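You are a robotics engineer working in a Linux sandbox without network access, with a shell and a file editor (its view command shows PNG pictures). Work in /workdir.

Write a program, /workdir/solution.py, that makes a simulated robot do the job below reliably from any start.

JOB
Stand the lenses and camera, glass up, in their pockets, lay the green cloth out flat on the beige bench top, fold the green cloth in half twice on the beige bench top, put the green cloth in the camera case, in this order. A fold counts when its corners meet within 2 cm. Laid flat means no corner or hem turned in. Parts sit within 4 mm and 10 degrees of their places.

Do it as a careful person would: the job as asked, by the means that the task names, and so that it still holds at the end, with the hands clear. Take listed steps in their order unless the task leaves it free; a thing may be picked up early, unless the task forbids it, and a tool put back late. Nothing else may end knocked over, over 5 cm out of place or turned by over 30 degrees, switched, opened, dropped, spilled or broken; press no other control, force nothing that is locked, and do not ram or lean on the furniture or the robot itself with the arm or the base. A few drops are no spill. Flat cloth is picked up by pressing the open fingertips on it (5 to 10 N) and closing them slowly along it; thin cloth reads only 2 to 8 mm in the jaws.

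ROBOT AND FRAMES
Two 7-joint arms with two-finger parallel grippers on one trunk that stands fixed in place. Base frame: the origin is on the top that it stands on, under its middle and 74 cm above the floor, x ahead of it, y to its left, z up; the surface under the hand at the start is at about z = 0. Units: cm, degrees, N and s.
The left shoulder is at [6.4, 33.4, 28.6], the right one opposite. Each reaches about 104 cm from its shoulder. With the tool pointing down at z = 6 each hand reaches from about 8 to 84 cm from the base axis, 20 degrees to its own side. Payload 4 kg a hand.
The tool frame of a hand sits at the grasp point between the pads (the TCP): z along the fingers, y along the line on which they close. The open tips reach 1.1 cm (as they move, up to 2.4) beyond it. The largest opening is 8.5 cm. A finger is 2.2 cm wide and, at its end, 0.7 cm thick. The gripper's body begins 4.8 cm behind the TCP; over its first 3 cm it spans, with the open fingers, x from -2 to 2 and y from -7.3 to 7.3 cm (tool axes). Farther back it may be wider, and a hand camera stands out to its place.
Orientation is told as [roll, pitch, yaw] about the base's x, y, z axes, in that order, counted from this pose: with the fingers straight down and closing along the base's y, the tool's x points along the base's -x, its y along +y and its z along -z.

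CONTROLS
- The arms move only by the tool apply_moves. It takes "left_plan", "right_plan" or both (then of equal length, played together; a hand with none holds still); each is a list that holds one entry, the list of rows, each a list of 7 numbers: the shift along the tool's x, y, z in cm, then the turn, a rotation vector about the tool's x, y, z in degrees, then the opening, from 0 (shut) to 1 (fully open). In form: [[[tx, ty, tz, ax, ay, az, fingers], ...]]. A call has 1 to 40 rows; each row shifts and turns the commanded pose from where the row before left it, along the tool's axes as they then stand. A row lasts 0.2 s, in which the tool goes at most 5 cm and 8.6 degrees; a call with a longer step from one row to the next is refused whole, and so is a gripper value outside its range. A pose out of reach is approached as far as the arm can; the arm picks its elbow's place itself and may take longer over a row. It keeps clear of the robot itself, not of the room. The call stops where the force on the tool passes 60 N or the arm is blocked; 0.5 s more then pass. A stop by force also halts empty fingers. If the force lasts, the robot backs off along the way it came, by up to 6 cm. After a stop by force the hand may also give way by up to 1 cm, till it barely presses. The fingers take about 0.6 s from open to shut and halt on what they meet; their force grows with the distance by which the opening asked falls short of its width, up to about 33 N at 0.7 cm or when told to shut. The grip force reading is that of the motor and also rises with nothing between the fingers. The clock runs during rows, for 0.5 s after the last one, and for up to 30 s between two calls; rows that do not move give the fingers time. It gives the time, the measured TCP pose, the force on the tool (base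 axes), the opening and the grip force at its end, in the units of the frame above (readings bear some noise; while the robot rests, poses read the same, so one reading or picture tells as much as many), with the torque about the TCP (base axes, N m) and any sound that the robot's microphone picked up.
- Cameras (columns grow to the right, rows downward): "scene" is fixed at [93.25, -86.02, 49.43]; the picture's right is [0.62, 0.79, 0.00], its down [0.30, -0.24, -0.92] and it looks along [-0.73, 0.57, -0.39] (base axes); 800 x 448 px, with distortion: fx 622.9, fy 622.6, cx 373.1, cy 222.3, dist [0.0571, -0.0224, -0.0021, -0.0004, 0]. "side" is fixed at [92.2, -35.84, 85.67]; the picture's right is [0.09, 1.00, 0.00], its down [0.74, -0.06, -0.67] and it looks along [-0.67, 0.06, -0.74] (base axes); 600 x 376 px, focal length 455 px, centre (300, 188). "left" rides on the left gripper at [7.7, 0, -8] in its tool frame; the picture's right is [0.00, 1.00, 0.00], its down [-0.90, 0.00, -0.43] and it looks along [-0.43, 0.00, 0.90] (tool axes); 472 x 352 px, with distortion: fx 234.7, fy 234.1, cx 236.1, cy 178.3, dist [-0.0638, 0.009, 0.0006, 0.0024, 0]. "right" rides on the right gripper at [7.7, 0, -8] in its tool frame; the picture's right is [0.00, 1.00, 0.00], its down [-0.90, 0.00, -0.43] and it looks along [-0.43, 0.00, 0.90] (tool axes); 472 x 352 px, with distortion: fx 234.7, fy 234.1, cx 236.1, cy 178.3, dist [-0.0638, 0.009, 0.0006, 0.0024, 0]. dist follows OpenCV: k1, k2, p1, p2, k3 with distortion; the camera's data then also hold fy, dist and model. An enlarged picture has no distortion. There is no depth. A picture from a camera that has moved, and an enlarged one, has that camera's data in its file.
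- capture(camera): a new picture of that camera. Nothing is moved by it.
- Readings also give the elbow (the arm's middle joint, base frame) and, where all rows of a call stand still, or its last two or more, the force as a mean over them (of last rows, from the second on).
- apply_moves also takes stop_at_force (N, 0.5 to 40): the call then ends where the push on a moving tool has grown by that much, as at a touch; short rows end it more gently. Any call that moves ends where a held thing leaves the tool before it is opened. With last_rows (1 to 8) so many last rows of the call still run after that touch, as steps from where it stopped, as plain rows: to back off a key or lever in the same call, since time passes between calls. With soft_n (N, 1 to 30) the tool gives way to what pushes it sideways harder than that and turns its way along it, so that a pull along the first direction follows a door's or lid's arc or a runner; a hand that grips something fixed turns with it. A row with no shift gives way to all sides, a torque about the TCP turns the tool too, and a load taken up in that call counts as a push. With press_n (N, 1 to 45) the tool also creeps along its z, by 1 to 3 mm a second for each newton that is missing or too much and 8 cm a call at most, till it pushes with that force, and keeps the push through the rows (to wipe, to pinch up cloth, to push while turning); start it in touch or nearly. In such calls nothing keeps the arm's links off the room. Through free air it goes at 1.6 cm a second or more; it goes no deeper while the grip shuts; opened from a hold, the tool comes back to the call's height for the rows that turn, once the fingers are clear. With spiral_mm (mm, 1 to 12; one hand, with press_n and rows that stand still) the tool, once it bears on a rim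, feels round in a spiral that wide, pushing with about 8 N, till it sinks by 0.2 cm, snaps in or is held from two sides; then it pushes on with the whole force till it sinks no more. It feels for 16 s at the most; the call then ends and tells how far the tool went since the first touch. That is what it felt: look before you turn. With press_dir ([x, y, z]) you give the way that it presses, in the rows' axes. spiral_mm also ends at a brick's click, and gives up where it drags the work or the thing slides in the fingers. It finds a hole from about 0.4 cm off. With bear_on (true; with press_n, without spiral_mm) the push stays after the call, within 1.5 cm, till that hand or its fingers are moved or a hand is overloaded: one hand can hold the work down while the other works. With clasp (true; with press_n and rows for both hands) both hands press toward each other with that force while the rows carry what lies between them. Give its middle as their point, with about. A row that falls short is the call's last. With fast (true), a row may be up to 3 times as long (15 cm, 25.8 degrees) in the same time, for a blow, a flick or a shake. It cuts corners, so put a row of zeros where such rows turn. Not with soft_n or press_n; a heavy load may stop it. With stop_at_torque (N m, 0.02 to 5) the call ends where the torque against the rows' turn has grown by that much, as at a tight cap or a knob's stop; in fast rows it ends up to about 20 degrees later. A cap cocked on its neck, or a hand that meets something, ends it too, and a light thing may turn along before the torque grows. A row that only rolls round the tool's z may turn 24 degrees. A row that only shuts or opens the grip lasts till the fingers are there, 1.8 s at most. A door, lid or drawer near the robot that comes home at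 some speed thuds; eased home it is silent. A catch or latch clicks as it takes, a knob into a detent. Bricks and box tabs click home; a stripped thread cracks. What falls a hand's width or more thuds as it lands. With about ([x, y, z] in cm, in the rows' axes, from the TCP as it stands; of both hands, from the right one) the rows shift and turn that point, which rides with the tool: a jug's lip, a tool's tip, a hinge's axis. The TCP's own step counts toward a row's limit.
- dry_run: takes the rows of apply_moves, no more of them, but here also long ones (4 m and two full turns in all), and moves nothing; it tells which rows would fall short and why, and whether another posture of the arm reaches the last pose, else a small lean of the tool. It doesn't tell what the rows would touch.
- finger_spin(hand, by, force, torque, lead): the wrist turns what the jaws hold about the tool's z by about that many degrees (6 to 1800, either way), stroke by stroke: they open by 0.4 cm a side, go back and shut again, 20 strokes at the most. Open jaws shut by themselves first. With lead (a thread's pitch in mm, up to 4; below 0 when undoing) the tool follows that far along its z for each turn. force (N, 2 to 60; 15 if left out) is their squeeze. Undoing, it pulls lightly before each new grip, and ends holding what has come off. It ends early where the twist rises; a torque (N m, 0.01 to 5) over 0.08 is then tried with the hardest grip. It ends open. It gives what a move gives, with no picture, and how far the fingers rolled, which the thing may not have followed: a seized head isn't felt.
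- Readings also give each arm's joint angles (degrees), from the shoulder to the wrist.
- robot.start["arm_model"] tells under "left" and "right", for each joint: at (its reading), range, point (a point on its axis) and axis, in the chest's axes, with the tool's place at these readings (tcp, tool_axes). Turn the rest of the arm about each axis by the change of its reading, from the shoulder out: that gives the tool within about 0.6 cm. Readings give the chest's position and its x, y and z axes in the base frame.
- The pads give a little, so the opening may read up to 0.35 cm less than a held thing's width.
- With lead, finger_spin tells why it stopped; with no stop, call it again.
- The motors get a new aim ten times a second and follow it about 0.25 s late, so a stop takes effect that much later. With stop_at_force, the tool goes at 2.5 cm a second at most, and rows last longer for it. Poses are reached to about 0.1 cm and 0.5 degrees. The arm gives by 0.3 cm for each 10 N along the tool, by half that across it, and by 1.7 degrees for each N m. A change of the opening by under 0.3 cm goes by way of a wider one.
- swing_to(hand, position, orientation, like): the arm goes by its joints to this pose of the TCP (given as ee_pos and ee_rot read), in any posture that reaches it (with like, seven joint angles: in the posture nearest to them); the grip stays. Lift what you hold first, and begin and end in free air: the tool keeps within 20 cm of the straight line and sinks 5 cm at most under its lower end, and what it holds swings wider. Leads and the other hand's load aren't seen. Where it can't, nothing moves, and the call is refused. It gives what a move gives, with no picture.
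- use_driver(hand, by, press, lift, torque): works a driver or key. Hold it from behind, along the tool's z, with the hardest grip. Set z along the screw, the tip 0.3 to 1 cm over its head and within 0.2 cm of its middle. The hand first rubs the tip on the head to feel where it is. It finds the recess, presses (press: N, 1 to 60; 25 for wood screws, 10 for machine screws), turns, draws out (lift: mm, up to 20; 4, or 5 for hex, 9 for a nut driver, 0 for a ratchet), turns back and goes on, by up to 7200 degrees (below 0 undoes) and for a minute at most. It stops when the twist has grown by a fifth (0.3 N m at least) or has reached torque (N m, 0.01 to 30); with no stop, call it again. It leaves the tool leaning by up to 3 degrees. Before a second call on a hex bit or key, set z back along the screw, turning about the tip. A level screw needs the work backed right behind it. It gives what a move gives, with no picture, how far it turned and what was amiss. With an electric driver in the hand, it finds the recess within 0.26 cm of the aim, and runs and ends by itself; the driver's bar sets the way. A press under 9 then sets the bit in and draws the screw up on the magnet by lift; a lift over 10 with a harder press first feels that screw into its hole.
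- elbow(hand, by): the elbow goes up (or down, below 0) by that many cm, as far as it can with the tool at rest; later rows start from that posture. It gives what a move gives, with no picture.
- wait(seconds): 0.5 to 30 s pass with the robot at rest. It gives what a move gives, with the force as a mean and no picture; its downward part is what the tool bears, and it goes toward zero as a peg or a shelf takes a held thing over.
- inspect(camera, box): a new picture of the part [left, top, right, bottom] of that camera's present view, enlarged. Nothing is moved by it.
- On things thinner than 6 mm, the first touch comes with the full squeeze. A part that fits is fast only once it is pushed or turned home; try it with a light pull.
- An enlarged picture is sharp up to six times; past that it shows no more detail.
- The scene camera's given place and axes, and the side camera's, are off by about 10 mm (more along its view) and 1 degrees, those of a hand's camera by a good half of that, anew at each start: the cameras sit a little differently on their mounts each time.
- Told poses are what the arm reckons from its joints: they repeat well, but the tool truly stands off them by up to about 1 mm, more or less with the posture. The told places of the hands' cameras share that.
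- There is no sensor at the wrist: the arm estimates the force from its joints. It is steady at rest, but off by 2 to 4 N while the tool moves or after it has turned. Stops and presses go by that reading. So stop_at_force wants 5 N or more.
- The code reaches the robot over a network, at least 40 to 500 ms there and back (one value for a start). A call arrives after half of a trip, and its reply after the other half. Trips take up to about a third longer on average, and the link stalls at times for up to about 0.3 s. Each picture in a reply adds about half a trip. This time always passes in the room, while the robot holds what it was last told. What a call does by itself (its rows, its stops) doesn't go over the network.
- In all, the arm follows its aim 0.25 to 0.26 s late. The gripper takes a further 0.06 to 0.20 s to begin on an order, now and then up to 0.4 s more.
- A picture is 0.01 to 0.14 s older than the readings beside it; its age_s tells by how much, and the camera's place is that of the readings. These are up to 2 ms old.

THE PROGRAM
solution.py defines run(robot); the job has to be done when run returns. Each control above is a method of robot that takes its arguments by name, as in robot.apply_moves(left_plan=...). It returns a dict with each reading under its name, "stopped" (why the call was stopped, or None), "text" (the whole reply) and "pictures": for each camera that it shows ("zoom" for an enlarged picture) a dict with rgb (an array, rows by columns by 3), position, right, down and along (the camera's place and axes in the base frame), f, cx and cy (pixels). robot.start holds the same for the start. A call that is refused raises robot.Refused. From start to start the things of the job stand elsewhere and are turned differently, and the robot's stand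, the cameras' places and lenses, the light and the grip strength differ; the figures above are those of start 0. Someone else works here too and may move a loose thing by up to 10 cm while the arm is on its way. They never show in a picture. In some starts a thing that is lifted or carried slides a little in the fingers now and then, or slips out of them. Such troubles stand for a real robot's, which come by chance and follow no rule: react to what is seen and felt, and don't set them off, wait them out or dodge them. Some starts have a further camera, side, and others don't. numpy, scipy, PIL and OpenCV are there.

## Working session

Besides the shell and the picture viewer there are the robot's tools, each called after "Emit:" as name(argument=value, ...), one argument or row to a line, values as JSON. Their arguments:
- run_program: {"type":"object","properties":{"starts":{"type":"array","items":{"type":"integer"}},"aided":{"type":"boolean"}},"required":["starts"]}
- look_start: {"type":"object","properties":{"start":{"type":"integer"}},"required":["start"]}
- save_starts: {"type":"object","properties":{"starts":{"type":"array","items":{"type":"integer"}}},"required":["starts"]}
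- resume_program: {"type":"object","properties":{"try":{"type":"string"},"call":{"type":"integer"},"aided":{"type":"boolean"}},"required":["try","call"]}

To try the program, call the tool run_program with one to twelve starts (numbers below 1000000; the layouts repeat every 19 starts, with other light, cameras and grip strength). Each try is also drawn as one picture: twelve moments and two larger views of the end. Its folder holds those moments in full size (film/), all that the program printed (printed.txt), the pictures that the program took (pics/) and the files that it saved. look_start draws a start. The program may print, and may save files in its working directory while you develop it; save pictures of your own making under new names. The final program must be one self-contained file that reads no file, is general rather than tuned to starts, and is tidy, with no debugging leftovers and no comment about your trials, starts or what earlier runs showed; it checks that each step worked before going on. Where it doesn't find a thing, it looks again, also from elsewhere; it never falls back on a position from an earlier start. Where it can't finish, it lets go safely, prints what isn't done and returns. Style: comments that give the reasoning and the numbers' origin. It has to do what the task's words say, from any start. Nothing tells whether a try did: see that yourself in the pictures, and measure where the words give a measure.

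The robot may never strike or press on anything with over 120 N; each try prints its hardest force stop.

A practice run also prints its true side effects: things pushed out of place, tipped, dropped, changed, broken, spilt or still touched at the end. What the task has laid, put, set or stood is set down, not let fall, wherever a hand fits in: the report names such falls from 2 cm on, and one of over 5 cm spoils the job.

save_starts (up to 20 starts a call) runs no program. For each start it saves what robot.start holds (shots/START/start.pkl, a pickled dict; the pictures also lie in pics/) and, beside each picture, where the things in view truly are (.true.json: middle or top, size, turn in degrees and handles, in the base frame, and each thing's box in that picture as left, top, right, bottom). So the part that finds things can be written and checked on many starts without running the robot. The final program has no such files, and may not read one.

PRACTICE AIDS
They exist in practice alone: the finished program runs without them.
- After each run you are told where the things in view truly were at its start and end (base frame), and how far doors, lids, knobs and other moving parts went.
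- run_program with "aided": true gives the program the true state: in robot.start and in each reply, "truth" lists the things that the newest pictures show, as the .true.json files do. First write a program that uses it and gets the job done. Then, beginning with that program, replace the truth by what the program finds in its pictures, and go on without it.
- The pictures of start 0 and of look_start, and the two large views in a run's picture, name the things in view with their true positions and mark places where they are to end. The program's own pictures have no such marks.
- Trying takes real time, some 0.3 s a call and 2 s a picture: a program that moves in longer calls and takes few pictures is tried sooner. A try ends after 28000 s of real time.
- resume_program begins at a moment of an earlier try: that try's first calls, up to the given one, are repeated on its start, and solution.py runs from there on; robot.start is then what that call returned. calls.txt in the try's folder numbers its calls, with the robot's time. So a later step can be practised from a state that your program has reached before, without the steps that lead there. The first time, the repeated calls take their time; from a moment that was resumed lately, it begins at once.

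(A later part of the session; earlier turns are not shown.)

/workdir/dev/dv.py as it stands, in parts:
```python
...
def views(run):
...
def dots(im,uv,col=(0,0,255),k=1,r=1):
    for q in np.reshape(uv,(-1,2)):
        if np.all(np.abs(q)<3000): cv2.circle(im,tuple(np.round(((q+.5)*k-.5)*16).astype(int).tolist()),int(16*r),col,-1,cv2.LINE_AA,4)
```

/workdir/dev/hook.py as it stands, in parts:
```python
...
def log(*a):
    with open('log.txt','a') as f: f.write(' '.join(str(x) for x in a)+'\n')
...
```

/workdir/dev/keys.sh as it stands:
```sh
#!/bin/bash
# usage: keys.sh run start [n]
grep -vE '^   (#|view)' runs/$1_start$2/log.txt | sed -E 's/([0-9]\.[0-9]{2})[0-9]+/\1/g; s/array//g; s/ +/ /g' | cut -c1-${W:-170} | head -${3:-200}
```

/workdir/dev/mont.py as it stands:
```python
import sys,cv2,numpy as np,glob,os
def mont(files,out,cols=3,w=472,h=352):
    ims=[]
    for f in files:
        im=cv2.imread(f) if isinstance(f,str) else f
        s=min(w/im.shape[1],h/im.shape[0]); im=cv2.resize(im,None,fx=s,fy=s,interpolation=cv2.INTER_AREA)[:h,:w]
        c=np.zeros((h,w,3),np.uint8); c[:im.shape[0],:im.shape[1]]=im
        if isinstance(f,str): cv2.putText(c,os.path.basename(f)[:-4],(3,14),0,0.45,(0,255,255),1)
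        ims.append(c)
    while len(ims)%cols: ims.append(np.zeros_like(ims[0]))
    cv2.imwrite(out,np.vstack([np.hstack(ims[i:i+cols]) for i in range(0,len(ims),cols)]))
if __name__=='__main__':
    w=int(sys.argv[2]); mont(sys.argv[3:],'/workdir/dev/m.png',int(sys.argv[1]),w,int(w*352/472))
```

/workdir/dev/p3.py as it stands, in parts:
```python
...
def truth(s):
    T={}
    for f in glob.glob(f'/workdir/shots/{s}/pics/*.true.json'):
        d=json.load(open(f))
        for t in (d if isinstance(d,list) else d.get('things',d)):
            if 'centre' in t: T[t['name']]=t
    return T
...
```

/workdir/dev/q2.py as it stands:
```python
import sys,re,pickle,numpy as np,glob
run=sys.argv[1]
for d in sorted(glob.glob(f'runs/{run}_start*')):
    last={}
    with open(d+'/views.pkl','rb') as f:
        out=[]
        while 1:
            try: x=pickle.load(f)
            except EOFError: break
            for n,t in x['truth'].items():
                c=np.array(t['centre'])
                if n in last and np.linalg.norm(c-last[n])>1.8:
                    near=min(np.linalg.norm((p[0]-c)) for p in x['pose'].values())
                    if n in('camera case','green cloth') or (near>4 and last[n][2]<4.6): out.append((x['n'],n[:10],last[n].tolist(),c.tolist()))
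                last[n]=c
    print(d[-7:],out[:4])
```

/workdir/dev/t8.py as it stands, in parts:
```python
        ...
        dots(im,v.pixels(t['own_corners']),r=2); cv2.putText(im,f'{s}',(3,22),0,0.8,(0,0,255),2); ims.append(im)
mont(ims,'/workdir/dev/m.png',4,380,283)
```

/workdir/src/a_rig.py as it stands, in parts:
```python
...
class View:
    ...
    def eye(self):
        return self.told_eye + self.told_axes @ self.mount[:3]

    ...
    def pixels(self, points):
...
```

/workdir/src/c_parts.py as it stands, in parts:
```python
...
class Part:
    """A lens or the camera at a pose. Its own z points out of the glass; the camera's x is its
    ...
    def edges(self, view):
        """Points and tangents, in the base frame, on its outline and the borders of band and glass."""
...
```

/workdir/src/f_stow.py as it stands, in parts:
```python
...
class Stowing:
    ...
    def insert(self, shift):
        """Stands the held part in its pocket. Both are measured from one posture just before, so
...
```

Emit:
run_program(
  starts=[22,23,25,27,28,31,13,34,37,26,29,33],
  aided=true,
)

```text
start 22: the program ran to its end; ended at 269 s after 137 calls; force stops 0; side effects: none; picture: runs/010_start22/film.png
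truly, at the start (base frame, cm): silver lens middle [53.9, 49.9, 1.9], turned -162.0 degrees; black lens middle [36.7, 40.5, 3.6], turned -156.0 degrees; gold lens middle [31.6, 35.6, 3.0], turned 71.0 degrees; blue camera middle [42.8, 44.6, 2.4], turned -61.0 degrees; green cloth middle [23.2, -37.6, 2.0], its own corners [[19.7, -47.1, 0.1], [14.1, -37.3, 0.2], [32.0, -37.2, 0.1], [25.2, -44.0, 0.1]], 22% lying open; beige bench top top [16.5, 10.5, 0.0], turned 90.0 degrees; camera case top [39.9, 21.0, 1.3], turned 90.0 degrees; camera kit board middle [36.5, 25.5, 0.5], turned 90.0 degrees; camera case middle [36.5, 21.0, 2.2], turned 90.0 degrees
truly, at the end (base frame, cm): silver lens middle [24.9, 12.7, 3.6], turned 142.0 degrees; black lens middle [24.9, 18.3, 4.4], turned 146.0 degrees; gold lens middle [25.0, 23.8, 3.8], turned 88.0 degrees; blue camera middle [25.0, 29.4, 3.7], turned -90.0 degrees; green cloth middle [23.2, -37.6, 2.0], its own corners [[19.7, -47.1, 0.1], [14.1, -37.3, 0.2], [32.0, -37.2, 0.1], [25.2, -44.0, 0.1]], 22% lying open; beige bench top top [16.5, 10.5, 0.0], turned 90.0 degrees; camera case top [39.9, 21.0, 1.3], turned 90.0 degrees; camera kit board middle [36.5, 25.5, 0.5], turned 90.0 degrees; camera case middle [36.5, 21.0, 2.2], turned 90.0 degrees

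start 23: the program ran to its end; ended at 221 s after 113 calls; force stops 0; side effects: none; picture: runs/010_start23/film.png
truly, at the start (base frame, cm): silver lens middle [51.7, 13.4, 2.4], turned 142.0 degrees; black lens middle [29.2, 6.0, 3.6], turned -3.0 degrees; gold lens middle [33.8, 15.3, 1.1], turned -179.0 degrees; blue camera middle [26.1, 21.8, 2.0], turned -97.0 degrees; green cloth middle [26.1, -71.9, 1.7], its own corners [[26.2, -82.3, 0.1], [17.0, -76.5, 0.1], [33.8, -69.0, 0.1], [29.9, -76.2, 0.2]], 22% lying open; beige bench top top [16.5, -19.5, 0.0], turned 90.0 degrees; camera case top [39.9, -9.0, 1.3], turned 90.0 degrees; camera kit board middle [36.5, -4.5, 0.5], turned 90.0 degrees; camera case middle [36.5, -9.0, 2.2], turned 90.0 degrees
truly, at the end (base frame, cm): silver lens middle [25.0, -17.3, 3.6], turned 96.0 degrees; black lens middle [24.9, -11.7, 4.4], turned -47.0 degrees; gold lens middle [24.9, -6.3, 3.8], turned -143.0 degrees; blue camera middle [24.9, -0.6, 3.7], turned -91.0 degrees; green cloth middle [26.1, -71.9, 1.7], its own corners [[26.2, -82.3, 0.1], [17.0, -76.5, 0.1], [33.8, -69.0, 0.1], [29.9, -76.2, 0.2]], 22% lying open; beige bench top top [16.5, -19.5, 0.0], turned 90.0 degrees; camera case top [39.9, -9.0, 1.3], turned 90.0 degrees; camera kit board middle [36.5, -4.5, 0.5], turned 90.0 degrees; camera case middle [36.5, -9.0, 2.2], turned 90.0 degrees

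start 25: the program ran to its end; ended at 265 s after 124 calls; force stops 0; side effects: none; picture: runs/010_start25/film.png
truly, at the start (base frame, cm): silver lens middle [44.6, 14.4, 1.9], turned 19.0 degrees; black lens middle [51.6, 14.8, 1.4], turned -175.0 degrees; gold lens middle [33.3, 14.7, 1.1], turned -179.0 degrees; blue camera middle [55.5, 5.9, 2.0], turned 180.0 degrees; green cloth middle [28.1, -74.6, 1.9], its own corners [[26.9, -81.3, 0.1], [18.8, -74.3, 0.1], [39.7, -71.5, 0.1], [30.5, -81.5, 0.2]], 22% lying open; beige bench top top [16.5, -19.5, 0.0], turned 90.0 degrees; camera case top [39.9, -9.0, 1.3], turned 90.0 degrees; camera kit board middle [36.5, -4.5, 0.5], turned 90.0 degrees; camera case middle [36.5, -9.0, 2.2], turned 90.0 degrees
truly, at the end (base frame, cm): silver lens middle [24.8, -17.3, 3.6], turned 37.0 degrees; black lens middle [24.9, -11.8, 4.4], turned 107.0 degrees; gold lens middle [24.9, -6.2, 3.8], turned 137.0 degrees; blue camera middle [25.0, -0.6, 3.7], turned 90.0 degrees; green cloth middle [28.1, -74.6, 1.9], its own corners [[26.9, -81.3, 0.1], [18.8, -74.3, 0.1], [39.7, -71.5, 0.1], [30.5, -81.5, 0.2]], 22% lying open; beige bench top top [16.5, -19.5, 0.0], turned 90.0 degrees; camera case top [39.9, -9.0, 1.3], turned 90.0 degrees; camera kit board middle [36.5, -4.5, 0.5], turned 90.0 degrees; camera case middle [36.5, -9.0, 2.2], turned 90.0 degrees

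start 27: the program ran to its end; ended at 254 s after 123 calls; force stops 0; side effects: none; picture: runs/010_start27/film.png
truly, at the start (base frame, cm): silver lens middle [35.2, 43.5, 2.4], turned -64.0 degrees; black lens middle [25.1, 37.3, 3.6], turned 90.0 degrees; gold lens middle [32.8, 35.4, 3.0], turned 102.0 degrees; blue camera middle [42.6, 45.4, 1.5], turned -87.0 degrees; green cloth middle [22.5, -44.7, 1.7], its own corners [[17.2, -51.1, 0.1], [12.2, -42.0, 0.1], [34.4, -44.4, 0.1], [21.1, -51.2, 2.8]], 24% lying open; beige bench top top [16.5, 10.5, 0.0], turned 90.0 degrees; camera case top [39.9, 21.0, 1.3], turned 90.0 degrees; camera case middle [36.5, 21.0, 2.2], turned 90.0 degrees; camera kit board middle [36.5, 25.5, 0.5], turned 90.0 degrees
truly, at the end (base frame, cm): silver lens middle [24.9, 12.7, 3.6], turned -133.0 degrees; black lens middle [25.0, 18.2, 4.4], turned 62.0 degrees; gold lens middle [24.9, 23.7, 3.8], turned 127.0 degrees; blue camera middle [25.0, 29.4, 3.7], turned -90.0 degrees; green cloth middle [22.5, -44.7, 1.7], its own corners [[17.2, -51.1, 0.1], [12.2, -42.0, 0.1], [34.4, -44.4, 0.1], [21.1, -51.2, 2.8]], 24% lying open; beige bench top top [16.5, 10.5, 0.0], turned 90.0 degrees; camera case top [39.9, 21.0, 1.3], turned 90.0 degrees; camera kit board middle [36.5, 25.5, 0.5], turned 90.0 degrees; camera case middle [36.5, 21.0, 2.2], turned 90.0 degrees

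start 28: the program ran to its end; ended at 318 s after 152 calls; force stops 0; side effects: none; picture: runs/010_start28/film.png
truly, at the start (base frame, cm): silver lens middle [40.1, 47.8, 1.9], turned 0.0 degrees; black lens middle [35.3, 44.7, 1.4], turned 0.0 degrees; gold lens middle [36.4, 54.1, 2.1], turned 20.0 degrees; blue camera middle [55.5, 36.3, 2.4], turned -109.0 degrees; green cloth middle [24.8, -38.3, 1.6], its own corners [[21.4, -46.1, 0.1], [14.0, -38.5, 1.0], [39.0, -30.8, 0.1], [25.1, -45.9, 0.3]], 28% lying open; beige bench top top [16.5, 10.5, 0.0], turned 90.0 degrees; camera case top [39.9, 21.0, 1.3], turned 90.0 degrees; camera kit board middle [36.5, 25.5, 0.5], turned 90.0 degrees; camera case middle [36.5, 21.0, 2.2], turned 90.0 degrees
truly, at the end (base frame, cm): silver lens middle [24.8, 12.7, 3.6], turned -73.0 degrees; black lens middle [24.9, 18.2, 4.4], turned -89.0 degrees; gold lens middle [24.9, 23.8, 3.8], turned -19.0 degrees; blue camera middle [24.9, 29.3, 3.7], turned -91.0 degrees; green cloth middle [24.8, -38.3, 1.6], its own corners [[21.4, -46.1, 0.1], [14.0, -38.5, 1.0], [39.0, -30.8, 0.1], [25.1, -45.9, 0.3]], 28% lying open; beige bench top top [16.5, 10.5, 0.0], turned 90.0 degrees; camera case top [39.9, 21.0, 1.3], turned 90.0 degrees; camera kit board middle [36.5, 25.5, 0.5], turned 90.0 degrees; camera case middle [36.5, 21.0, 2.2], turned 90.0 degrees

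start 31: the program ran to its end; ended at 237 s after 120 calls; force stops 0; side effects: none; picture: runs/010_start31/film.png
truly, at the start (base frame, cm): silver lens middle [54.5, 43.1, 1.9], turned 120.0 degrees; black lens middle [25.1, 37.3, 3.6], turned 90.0 degrees; gold lens middle [35.1, 43.8, 2.1], turned -87.0 degrees; blue camera middle [42.2, 43.6, 2.5], turned -40.0 degrees; green cloth middle [28.9, -43.8, 1.8], its own corners [[25.2, -51.5, 0.1], [18.7, -43.2, 0.5], [36.4, -43.7, 1.6], [31.0, -51.4, 0.1]], 22% lying open; beige bench top top [16.5, 10.5, 0.0], turned 90.0 degrees; camera case top [39.9, 21.0, 1.3], turned 90.0 degrees; camera kit board middle [36.5, 25.5, 0.5], turned 90.0 degrees; camera case middle [36.5, 21.0, 2.2], turned 90.0 degrees
truly, at the end (base frame, cm): silver lens middle [24.9, 12.8, 3.6], turned 69.0 degrees; black lens middle [25.0, 18.3, 4.4], turned 24.0 degrees; gold lens middle [24.9, 23.8, 3.8], turned -156.0 degrees; blue camera middle [25.0, 29.4, 3.7], turned -90.0 degrees; green cloth middle [28.9, -43.8, 1.8], its own corners [[25.2, -51.5, 0.1], [18.7, -43.2, 0.5], [36.4, -43.7, 1.6], [31.0, -51.4, 0.1]], 22% lying open; beige bench top top [16.5, 10.5, 0.0], turned 90.0 degrees; camera case top [39.9, 21.0, 1.3], turned 90.0 degrees; camera kit board middle [36.5, 25.5, 0.5], turned 90.0 degrees; camera case middle [36.5, 21.0, 2.2], turned 90.0 degrees

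start 13: the program ran to its end; ended at 255 s after 102 calls; force stops 0; side effects: none; picture: runs/010_start13/film.png
truly, at the start (base frame, cm): silver lens middle [43.8, 13.5, 2.4], turned 6.0 degrees; black lens middle [47.2, 5.7, 3.6], turned 176.0 degrees; gold lens middle [51.5, 10.7, 3.0], turned 46.0 degrees; blue camera middle [29.3, 22.9, 2.0], turned -13.0 degrees; green cloth middle [28.2, -78.8, 2.0], its own corners [[24.3, -89.9, 0.1], [18.5, -78.2, 0.2], [39.1, -76.5, 1.3], [33.1, -85.4, 0.3]], 20% lying open; beige bench top top [16.5, -19.5, 0.0], turned 90.0 degrees; camera case top [39.9, -9.0, 1.3], turned 90.0 degrees; camera kit board middle [36.5, -4.5, 0.5], turned 90.0 degrees; camera case middle [36.5, -9.0, 2.2], turned 90.0 degrees
truly, at the end (base frame, cm): silver lens middle [25.0, -17.4, 3.6], turned 135.0 degrees; black lens middle [25.0, -11.8, 4.4], turned 99.0 degrees; gold lens middle [24.9, -6.3, 3.8], turned -40.0 degrees; blue camera middle [24.9, -0.6, 3.7], turned 90.0 degrees; green cloth middle [28.2, -78.8, 2.0], its own corners [[24.3, -89.9, 0.1], [18.5, -78.2, 0.2], [39.1, -76.5, 1.3], [33.1, -85.4, 0.3]], 20% lying open; beige bench top top [16.5, -19.5, 0.0], turned 90.0 degrees; camera case top [39.9, -9.0, 1.3], turned 90.0 degrees; camera kit board middle [36.5, -4.5, 0.5], turned 90.0 degrees; camera case middle [36.5, -9.0, 2.2], turned 90.0 degrees

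start 34: the program ran to its end; ended at 638 s after 246 calls; force stops 0; side effects: none; picture: runs/010_start34/film.png
truly, at the start (base frame, cm): silver lens middle [40.5, 16.1, 1.8], turned -5.0 degrees; black lens middle [48.2, 15.6, 1.4], turned 178.0 degrees; gold lens middle [31.3, 18.9, 2.1], turned -9.0 degrees; blue camera middle [47.0, 6.6, 2.9], turned -83.0 degrees; green cloth middle [24.3, -77.2, 1.7], its own corners [[18.1, -83.1, 0.1], [13.9, -72.8, 0.4], [39.1, -76.5, 0.3], [22.7, -84.1, 0.9]], 24% lying open; camera case top [39.9, -9.0, 1.3], turned 90.0 degrees; camera kit board middle [36.5, -4.5, 0.5], turned 90.0 degrees; camera case middle [36.5, -9.0, 2.2], turned 90.0 degrees
truly, at the end (base frame, cm): silver lens middle [24.8, -17.3, 3.6], turned -88.0 degrees; black lens middle [24.9, -11.8, 4.4], turned 108.0 degrees; gold lens middle [24.9, -6.2, 3.8], turned -48.0 degrees; blue camera middle [24.9, -0.6, 3.7], turned -90.0 degrees; green cloth middle [24.3, -77.2, 1.7], its own corners [[18.1, -83.1, 0.1], [13.9, -72.8, 0.4], [39.1, -76.5, 0.3], [22.7, -84.1, 0.9]], 24% lying open; beige bench top top [16.5, -19.5, 0.0], turned 90.0 degrees; camera case top [39.9, -9.0, 1.3], turned 90.0 degrees; camera kit board middle [36.5, -4.5, 0.5], turned 90.0 degrees; camera case middle [36.5, -9.0, 2.2], turned 90.0 degrees

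start 37: the program ran to its end; ended at 297 s after 142 calls; force stops 0; side effects: none; picture: runs/010_start37/film.png
truly, at the start (base frame, cm): silver lens middle [40.3, 37.3, 2.8], turned 90.0 degrees; black lens middle [46.7, 45.3, 1.4], turned -180.0 degrees; gold lens middle [35.1, 37.3, 3.0], turned 41.0 degrees; blue camera middle [24.5, 47.5, 2.0], turned -60.0 degrees; green cloth middle [18.5, -43.6, 1.7], its own corners [[18.5, -52.7, 0.1], [9.2, -46.3, 0.4], [28.7, -39.9, 0.1], [20.5, -50.8, 0.1]], 25% lying open; camera case top [39.9, 21.0, 1.3], turned 90.0 degrees; camera kit board middle [36.5, 25.5, 0.5], turned 90.0 degrees; camera case middle [36.5, 21.0, 2.2], turned 90.0 degrees
truly, at the end (base frame, cm): silver lens middle [24.9, 12.7, 3.6], turned 27.0 degrees; black lens middle [24.9, 18.2, 4.4], turned 84.0 degrees; gold lens middle [24.9, 23.8, 3.8], turned 112.0 degrees; blue camera middle [25.0, 29.3, 3.7], turned -90.0 degrees; green cloth middle [18.5, -43.6, 1.7], its own corners [[18.5, -52.7, 0.1], [9.2, -46.3, 0.4], [28.7, -39.9, 0.1], [20.5, -50.8, 0.1]], 25% lying open; beige bench top top [16.5, 10.5, 0.0], turned 90.0 degrees; camera case top [39.9, 21.0, 1.3], turned 90.0 degrees; camera kit board middle [36.5, 25.5, 0.5], turned 90.0 degrees; camera case middle [36.5, 21.0, 2.2], turned 90.0 degrees

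start 26: the program ran to its end; ended at 257 s after 119 calls; force stops 0; side effects: none; picture: runs/010_start26/film.png
truly, at the start (base frame, cm): silver lens middle [48.7, 40.1, 2.8], turned -154.0 degrees; black lens middle [21.4, 36.6, 3.6], turned -179.0 degrees; gold lens middle [40.2, 41.5, 3.0], turned -92.0 degrees; blue camera middle [35.6, 39.5, 2.9], turned -159.0 degrees; green cloth middle [28.6, -42.7, 1.8], its own corners [[27.4, -50.4, 0.1], [19.2, -44.1, 0.3], [39.7, -37.8, 0.1], [30.5, -50.1, 0.2]], 26% lying open; beige bench top top [16.5, 10.5, 0.0], turned 90.0 degrees; camera case top [39.9, 21.0, 1.3], turned 90.0 degrees; camera kit board middle [36.5, 25.5, 0.5], turned 90.0 degrees; camera case middle [36.5, 21.0, 2.2], turned 90.0 degrees
truly, at the end (base frame, cm): silver lens middle [24.9, 12.8, 3.6], turned 154.0 degrees; black lens middle [24.9, 18.3, 4.4], turned 144.0 degrees; gold lens middle [24.9, 23.8, 3.8], turned -164.0 degrees; blue camera middle [25.0, 29.4, 3.7], turned 90.0 degrees; green cloth middle [28.6, -42.7, 1.8], its own corners [[27.4, -50.4, 0.1], [19.2, -44.1, 0.3], [39.7, -37.8, 0.1], [30.5, -50.1, 0.2]], 26% lying open; beige bench top top [16.5, 10.5, 0.0], turned 90.0 degrees; camera case top [39.9, 21.0, 1.3], turned 90.0 degrees; camera kit board middle [36.5, 25.5, 0.5], turned 90.0 degrees; camera case middle [36.5, 21.0, 2.2], turned 90.0 degrees

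start 29: the program ran to its end; ended at 353 s after 140 calls; force stops 0; side effects: none; picture: runs/010_start29/film.png
truly, at the start (base frame, cm): silver lens middle [47.6, 13.6, 2.4], turned -94.0 degrees; black lens middle [38.4, 7.1, 3.6], turned 174.0 degrees; gold lens middle [52.4, 10.8, 3.0], turned -122.0 degrees; blue camera middle [33.6, 14.6, 2.4], turned -169.0 degrees; green cloth middle [24.9, -75.2, 1.8], its own corners [[23.6, -84.9, 0.1], [15.5, -78.7, 0.1], [34.7, -73.0, 0.1], [26.4, -82.2, 0.2]], 24% lying open; beige bench top top [16.5, -19.5, 0.0], turned 90.0 degrees; camera case top [39.9, -9.0, 1.3], turned 90.0 degrees; camera kit board middle [36.5, -4.5, 0.5], turned 90.0 degrees; camera case middle [36.5, -9.0, 2.2], turned 90.0 degrees
truly, at the end (base frame, cm): silver lens middle [25.0, -17.4, 3.6], turned 105.0 degrees; black lens middle [24.9, -11.8, 4.4], turned -178.0 degrees; gold lens middle [24.9, -6.2, 3.8], turned -142.0 degrees; blue camera middle [25.0, -0.6, 3.7], turned -89.0 degrees; green cloth middle [24.9, -75.2, 1.8], its own corners [[23.6, -84.9, 0.1], [15.5, -78.7, 0.1], [34.7, -73.0, 0.1], [26.4, -82.2, 0.2]], 24% lying open; beige bench top top [16.5, -19.5, 0.0], turned 90.0 degrees; camera case top [39.9, -9.0, 1.3], turned 90.0 degrees; camera kit board middle [36.5, -4.5, 0.5], turned 90.0 degrees; camera case middle [36.5, -9.0, 2.2], turned 90.0 degrees

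start 33: the program ran to its end; ended at 229 s after 105 calls; force stops 0; side effects: none; picture: runs/010_start33/film.png
truly, at the start (base frame, cm): silver lens middle [37.6, 44.4, 1.9], turned 56.0 degrees; black lens middle [35.5, 51.7, 2.7], turned -39.0 degrees; gold lens middle [55.9, 33.6, 2.1], turned -158.0 degrees; blue camera middle [29.3, 36.7, 2.9], turned -99.0 degrees; green cloth middle [22.5, -39.7, 1.8], its own corners [[22.8, -47.0, 0.1], [13.5, -44.0, 0.1], [30.1, -31.0, 0.1], [26.9, -45.6, 0.2]], 24% lying open; beige bench top top [16.5, 10.5, 0.0], turned 90.0 degrees; camera case top [39.9, 21.0, 1.3], turned 90.0 degrees; camera case middle [36.5, 21.0, 2.2], turned 90.0 degrees; camera kit board middle [36.5, 25.5, 0.5], turned 90.0 degrees
truly, at the end (base frame, cm): silver lens middle [24.8, 12.7, 3.6], turned -8.0 degrees; black lens middle [24.9, 18.3, 4.4], turned -122.0 degrees; gold lens middle [24.9, 23.9, 3.8], turned 81.0 degrees; blue camera middle [24.9, 29.3, 3.7], turned -91.0 degrees; green cloth middle [22.5, -39.7, 1.8], its own corners [[22.8, -47.0, 0.1], [13.5, -44.0, 0.1], [30.1, -31.0, 0.1], [26.9, -45.6, 0.2]], 24% lying open; beige bench top top [16.5, 10.5, 0.0], turned 90.0 degrees; camera case top [39.9, 21.0, 1.3], turned 90.0 degrees; camera kit board middle [36.5, 25.5, 0.5], turned 90.0 degrees; camera case middle [36.5, 21.0, 2.2], turned 90.0 degrees
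```

```bash
cd /workdir; for s in 13 22 23 25 26 27 28 29 31 33 34 37; do grep -HE '^(Looking|EXC)' runs/010_start$s/log.txt | cut -c6-170 ; done; cat runs/010_start*/log.txt | grep '^short' | awk '{printf "%.1f\n",$2}' | sort -n | uniq -c | awk '{printf "%s:%s ",$2,$1}'; echo; grep -c 'since the first' runs/010_start*/log.txt | tr '\n' ' '; echo; python3 dev/q2.py 010; W=130 dev/keys.sh 010 34 | tail -n +3 | head -75
```

```text
010_start22/log.txt:Looking again: the fingers didn't close on the black lens
010_start28/log.txt:Looking again: the fingers didn't close on the silver lens
010_start31/log.txt:Looking again: the black lens isn't where it was
-0.1:2 0.0:5 0.1:44 0.2:5 0.4:1 
runs/010_start13/log.txt:0 runs/010_start22/log.txt:0 runs/010_start23/log.txt:0 runs/010_start25/log.txt:0 runs/010_start26/log.txt:0 runs/010_start27/log.txt:0 runs/010_start28/log.txt:0 runs/010_start29/log.txt:0 runs/010_start31/log.txt:1 runs/010_start33/log.txt:1 runs/010_start34/log.txt:0 runs/010_start37/log.txt:0 
start13 []
start22 [(22, 'black lens', [36.7, 40.5, 3.6], [41.1, 37.5, 3.6])]
start23 []
start25 []
start26 []
start27 []
start28 [(17, 'silver len', [40.1, 47.8, 1.9], [45.3, 46.3, 1.9])]
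start29 []
start31 [(22, 'black lens', [25.1, 37.3, 3.6], [32.7, 37.4, 3.6])]
start33 []
start34 []
start37 []
found {'blue camera': (([46.96, 6.5 , 2.9 ]), 0), 'gold lens': (([31.25, 18.88, 2.07]), 0), 'black lens': (([48.18, 15.57, 1.46]),
shift gold lens right 4.71 0 4.5 [24.84 -6.2 3.8 ]
close [31.3 18.97 2.1 ] [0.05 0.09 0.03] 0.42 0.91
case near [36.57 -9.03 -0.2 ] 1.0
held [24.96 -6.2 6.93] [0. 0.01 0.02] 0.56 1.0
short 0.07
case [36.59 -9. -0.11] 1.0
pocket gold lens [ 0.78 -0.08 0.73] 16.22 0.63
found {'blue camera': (([46.96, 6.5 , 2.9 ]), 0), 'black lens': (([48.18, 15.57, 1.46]), 90), 'silver lens': (([40.4 , 16.09, 1.7 
found {'blue camera': (([46.96, 6.5 , 2.9 ]), 0), 'black lens': (([48.18, 15.57, 1.46]), 90), 'silver lens': (([40.4 , 16.09, 1.7 
found {'blue camera': (([46.96, 6.5 , 2.9 ]), 0), 'black lens': (([48.18, 15.57, 1.46]), 90), 'silver lens': (([40.4 , 16.09, 1.7 
shift silver lens left 11.04 50 5.80 [45.6 -6.02 3.2 ]
close [40.45 16.17 1.81] [0.05 0.08 0.11] 90.27 0.96
held [45.53 -6.09 4.32] [ 0.06 -0.05 -0.32] 0.61 0.96
short -0.14
shift silver lens left 3.97 0 5.80 [ 24.97 -17.38 3.6 ]
close [45.54 -6.1 3.25] [-0.06 -0.08 0.05] 0.27 0.95
case near [36.43 -8.95 0.08] 0.97
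held [ 25.01 -17.46 6.85] [ 0.04 -0.01 0.07] 0.12 0.98
short 0.11
case [36.43 -9.01 -0.05] 1.0
pocket silver lens [-0.03 0.04 0.04] 1.56 0.87
pocket gold lens [ 0.4 -0.12 0.35] 8.95 0.82
found {'blue camera': (([46.96, 6.5 , 2.9 ]), 0), 'black lens': (([48.18, 15.57, 1.46]), 90), 'silver lens': (([ 24.79, -17.36, 3.
shift blue camera left 3.65 0 6.4 [24.84 -0.6 3.7 ]
close [46.95 6.55 2.94] [-0.01 0.05 0.04] 0.68 0.93
case near [36.46 -9.01 0.01] 1.0
held [24.8 -0.52 7.06] [-0. 0. 0.09] 0.53 0.94
short 0.13
case [36.47 -9.03 -0.03] 1.0
pocket silver lens [-0.04 0.05 0.04] 1.38 0.89
pocket gold lens [ 0.68 -0.2 0.56] 15.48 0.65
pocket blue camera [0.02 0. 0.05] 0.98 0.92
found {'black lens': (([48.18, 15.57, 1.46]), 90), 'silver lens': (([ 24.83, -17.37, 3.64]), 1), 'blue camera': (([24.9 , -0.62, 3
found {'black lens': (([48.18, 15.57, 1.46]), 90), 'silver lens': (([ 24.83, -17.37, 3.64]), 1), 'blue camera': (([24.9 , -0.62, 3
found {'black lens': (([48.18, 15.57, 1.46]), 90), 'silver lens': (([ 24.83, -17.37, 3.64]), 1), 'blue camera': (([24.9 , -0.62, 3
found {'black lens': (([48.18, 15.57, 1.46]), 90), 'silver lens': (([ 24.83, -17.37, 3.64]), 1), 'blue camera': (([24.9 , -0.62, 3
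found {'black lens': (([48.18, 15.57, 1.46]), 90), 'silver lens': (([ 24.83, -17.37, 3.64]), 1), 'blue camera': (([24.9 , -0.62, 3
found {'black lens': (([48.18, 15.57, 1.46]), 90), 'silver lens': (([ 24.83, -17.37, 3.64]), 1), 'blue camera': (([24.9 , -0.62, 3
shift black lens left 10.72 50 5.1 [45.47 -9.04 4. ]
close [48.21 15.65 1.46] [ 0.02 0.08 -0. ] 90.15 0.97
held [45.49 -9.04 5.37] [ 0.09 -0.09 0. ] 1.99 0.93
short 0.10
found {'silver lens': (([ 24.83, -17.37, 3.64]), 1), 'blue camera': (([24.9 , -0.62, 3.75]), 1), 'black lens': (([45.47, -9.04, 4.
found {'silver lens': (([ 24.83, -17.37, 3.64]), 1), 'blue camera': (([24.9 , -0.62, 3.75]), 1), 'black lens': (([45.47, -9.04, 4.
found {'silver lens': (([ 24.83, -17.37, 3.64]), 1), 'blue camera': (([24.9 , -0.62, 3.75]), 1), 'black lens': (([45.47, -9.04, 4.
found {'silver lens': (([ 24.83, -17.37, 3.64]), 1), 'blue camera': (([24.9 , -0.62, 3.75]), 1), 'black lens': (([45.47, -9.04, 4.
found {'silver lens': (([ 24.83, -17.37, 3.64]), 1), 'blue camera': (([24.9 , -0.62, 3.75]), 1), 'black lens': (([45.47, -9.04, 4.
found {'silver lens': (([ 24.83, -17.37, 3.64]), 1), 'blue camera': (([24.9 , -0.62, 3.75]), 1), 'black lens': (([45.47, -9.04, 4.
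shift black lens left 3.79 0 5.1 [ 24.87 -11.83 4.4 ]
close [45.34 -9.05 4.05] [-0.13 -0.01 0.05] 0.21 0.96
case near [36.46 -9.04 -0.12] 1.0
held [ 24.85 -11.87 7.26] [-0.01 -0.01 -0.03] 0.33 0.97
short 0.09
case [36.47 -9.04 0.01] 1.0
pocket silver lens [-0.05 0.04 0.03] 1.21 0.88
pocket black lens [-0.02 -0.05 0.01] 0.29 0.95
pocket blue camera [ 0.03 -0.01 0.05] 1.06 0.88
found {'silver lens': (([ 24.82, -17.4 , 3.63]), 1), 'blue camera': (([24.9 , -0.65, 3.75]), 1), 'black lens': (([ 24.86, -11.89, 
found {'silver lens': (([ 24.82, -17.4 , 3.63]), 1), 'blue camera': (([24.9 , -0.65, 3.75]), 1), 'black lens': (([ 24.86, -11.89, 
found {'silver lens': (([ 24.82, -17.4 , 3.63]), 1), 'blue camera': (([24.9 , -0.65, 3.75]), 1), 'black lens': (([ 24.86, -11.89, 
DONE {'silver lens': True, 'black lens': True, 'gold lens': True, 'blue camera': True}
TRUE silver lens [24.8, -17.3, 3.6] -88.0 0
TRUE black lens [24.9, -11.8, 4.4] 108.0 0
TRUE gold lens [24.9, -6.2, 3.8] -48.0 0
TRUE blue camera [24.9, -0.6, 3.7] -90.0 0
TRUE camera case [36.5, -9.0, 2.2] 90.0 0
```

```bash
cd /workdir && for s in 22 28 31; do grep -B8 '^Looking' runs/010_start$s/log.txt | cut -c1-130 | tail -7; done; grep -h '^pocket gold' runs/010_start*/log.txt | sed -E 's/([0-9]\.[0-9]{2})[0-9]+/\1/g' | awk '{printf "%s/%s ", $(NF-1),$NF}'; echo; grep -B6 'since the first' runs/010_start3[13]/log.txt | cut -c24-230; cat > dev/q1.py <<'EOF'
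import sys,re; sys.path.insert(0,'dev')
from dv import *
ims=[]
for s,key in ((34,'pocket gold'),(29,'pocket gold'),(13,'pocket gold')):
    V=views(f'010_start{s}')
    L=open(f'runs/010_start{s}/log.txt').read().split('\n')
    for n in [int(L[i-1].split()[1]) for i,l in enumerate(L) if l.startswith(key)][:2]:
        v=V[n]; im=v.rgb[:,:,::-1].copy(); p=Part('gold lens',v.truth['gold lens']['centre'],np.eye(3)); dots(im,v.pixels(p.edges(v)[0])); ims.append(im)
ims+=[cv2.imread('runs/010_start22/v022.png'),cv2.imread('runs/010_start28/v017.png')]
mont(ims,'dev/m.png',4,400,298)
EOF
python3 dev/q1.py
```

```text
shift black lens left 6.257972159099557 -12 5.1 [24.91 18.2   4.4 ]
   #48 107s/215 apply l [36.99 40.62 10.24] F[ 0. -0.  1.] w5.12 g0 el[26. 33. 65.] 
   view 22 left #49
close [37.17 40.63  3.68] [0.45 0.09 0.04] 4.583069544759049 0.6666666666666666
   #50 110s/221 apply l [37.29 40.74  6.29] F[-1. -1. -0.] w5.12 g0 el[28. 35. 64.] 
   #51 112s/224 apply l [37.31 40.76  6.34] F[-1. -0. -1.] w1.75 g0 el[28. 35. 64.] 
Looking again: the fingers didn't close on the black lens
shift silver lens left 6.54712753494038 -12 5.800000000000001 [25.03 12.63  3.6 ]
   #33 86s/167 apply l [40.27 48.15  7.54] F[ 2. -2. -2.] w5.76 g0 el[30. 39. 62.] 
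   view 17 left #34
close [39.8  47.61  2.03] [-0.26 -0.36  0.16] 5.481784702946977 0.7272727272727273
   #35 88s/172 apply l [39.86 47.89  4.51] F[0. 0. 0.] w5.76 g0 el[31. 42. 62.] 
   #36 91s/176 apply l [39.98 47.92  4.63] F[ 0. -1. -0.] w2.44 g0 el[31. 42. 62.] 
Looking again: the fingers didn't close on the silver lens
pocket silver lens [-0.03  0.09  0.01] 0.36606110593758556 0.9473684210526315
shift black lens right 5.828904740974663 12 5.1 [24.91 18.22  4.4 ]
   #48 115s/218 apply l [32.91 70.98 36.12] F[ 2. -2.  0.] w8.51 g0 el[21. 42. 67.] 
   #49 121s/227 apply r [25.34 36.98 10.09] F[ 0. -2.  1.] w5.15 g0 el[23.  2. 44.] 
   view 22 right #50
close [25.16 36.71  3.65] [ 0.11 -0.54  0.05] 2.6942157130260163 0.25274725274725274
Looking again: the black lens isn't where it was
3.82/0.82 6.51/0.77 14.02/0.65 1.02/0.98 1.93/0.87 2.97/0.84 0.65/0.97 0.58/0.97 4.73/0.89 13.27/0.66 1.23/0.97 9.79/0.81 1.08/0.96 14.87/0.65 14.80/0.65 1.02/0.97 1.25/0.96 0.82/0.94 1.52/0.91 16.22/0.63 8.95/0.82 15.48/0.65 16.66/0.66 1.36/0.97 15.66/0.63 
t-   view 35 left #87
t-case near [36.55 20.98  0.02] 0.9871794871794872
t-   view 36 left #88
t-held [24.97 23.79  6.86] [-0.01  0.    0.08] 11.139795066655187 0.9230769230769231
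t-   #89 192s/361 apply l [25.5  22.95  8.25] F[-0. -2. -0.] w2.28 g26 el[25. 17. 62.] 
t-   #90 194s/365 apply l [25.53 22.8   7.52] F[-0.  2.  0.] w2.28 g26 el[25. 16. 62.] stopped in row 4 (left hand): the force on the tool changed by as much as was asked; the commanded pose now li
t:   #91 199s/378 apply l [25.69 22.6   6.47] F[1. 2. 0.] w2.28 g26 el[26. 16. 61.] stopped in row 1 (left hand): it sank and bears again, or is held from two sides; the commanded pose is now th the left too

t-   view 29 left #70
t-case near [36.56 21.02 -0.02] 0.9863013698630136
t-   view 30 left #71
t-held [24.9  23.91  7.01] [-0.    0.01  0.06] 0.9013517150987348 0.9078947368421053
t-   #72 168s/328 apply l [25.26 23.32  8.37] F[0. 1. 0.] w2.28 g35 el[21. 20. 66.] 
t-   #73 169s/331 apply l [25.29 23.18  7.81] F[ 1. -3. -1.] w2.28 g35 el[21. 20. 65.] stopped in row 4 (left hand): the force on the tool changed by as much as was asked; the commanded pose now li
t:   #74 173s/340 apply l [25.3  23.03  6.37] F[ 1. -0. -1.] w2.28 g35 el[23. 18. 64.] stopped in row 1 (left hand): it sank and bears again, or is held from two sides; the commanded pose is now th the left 
```

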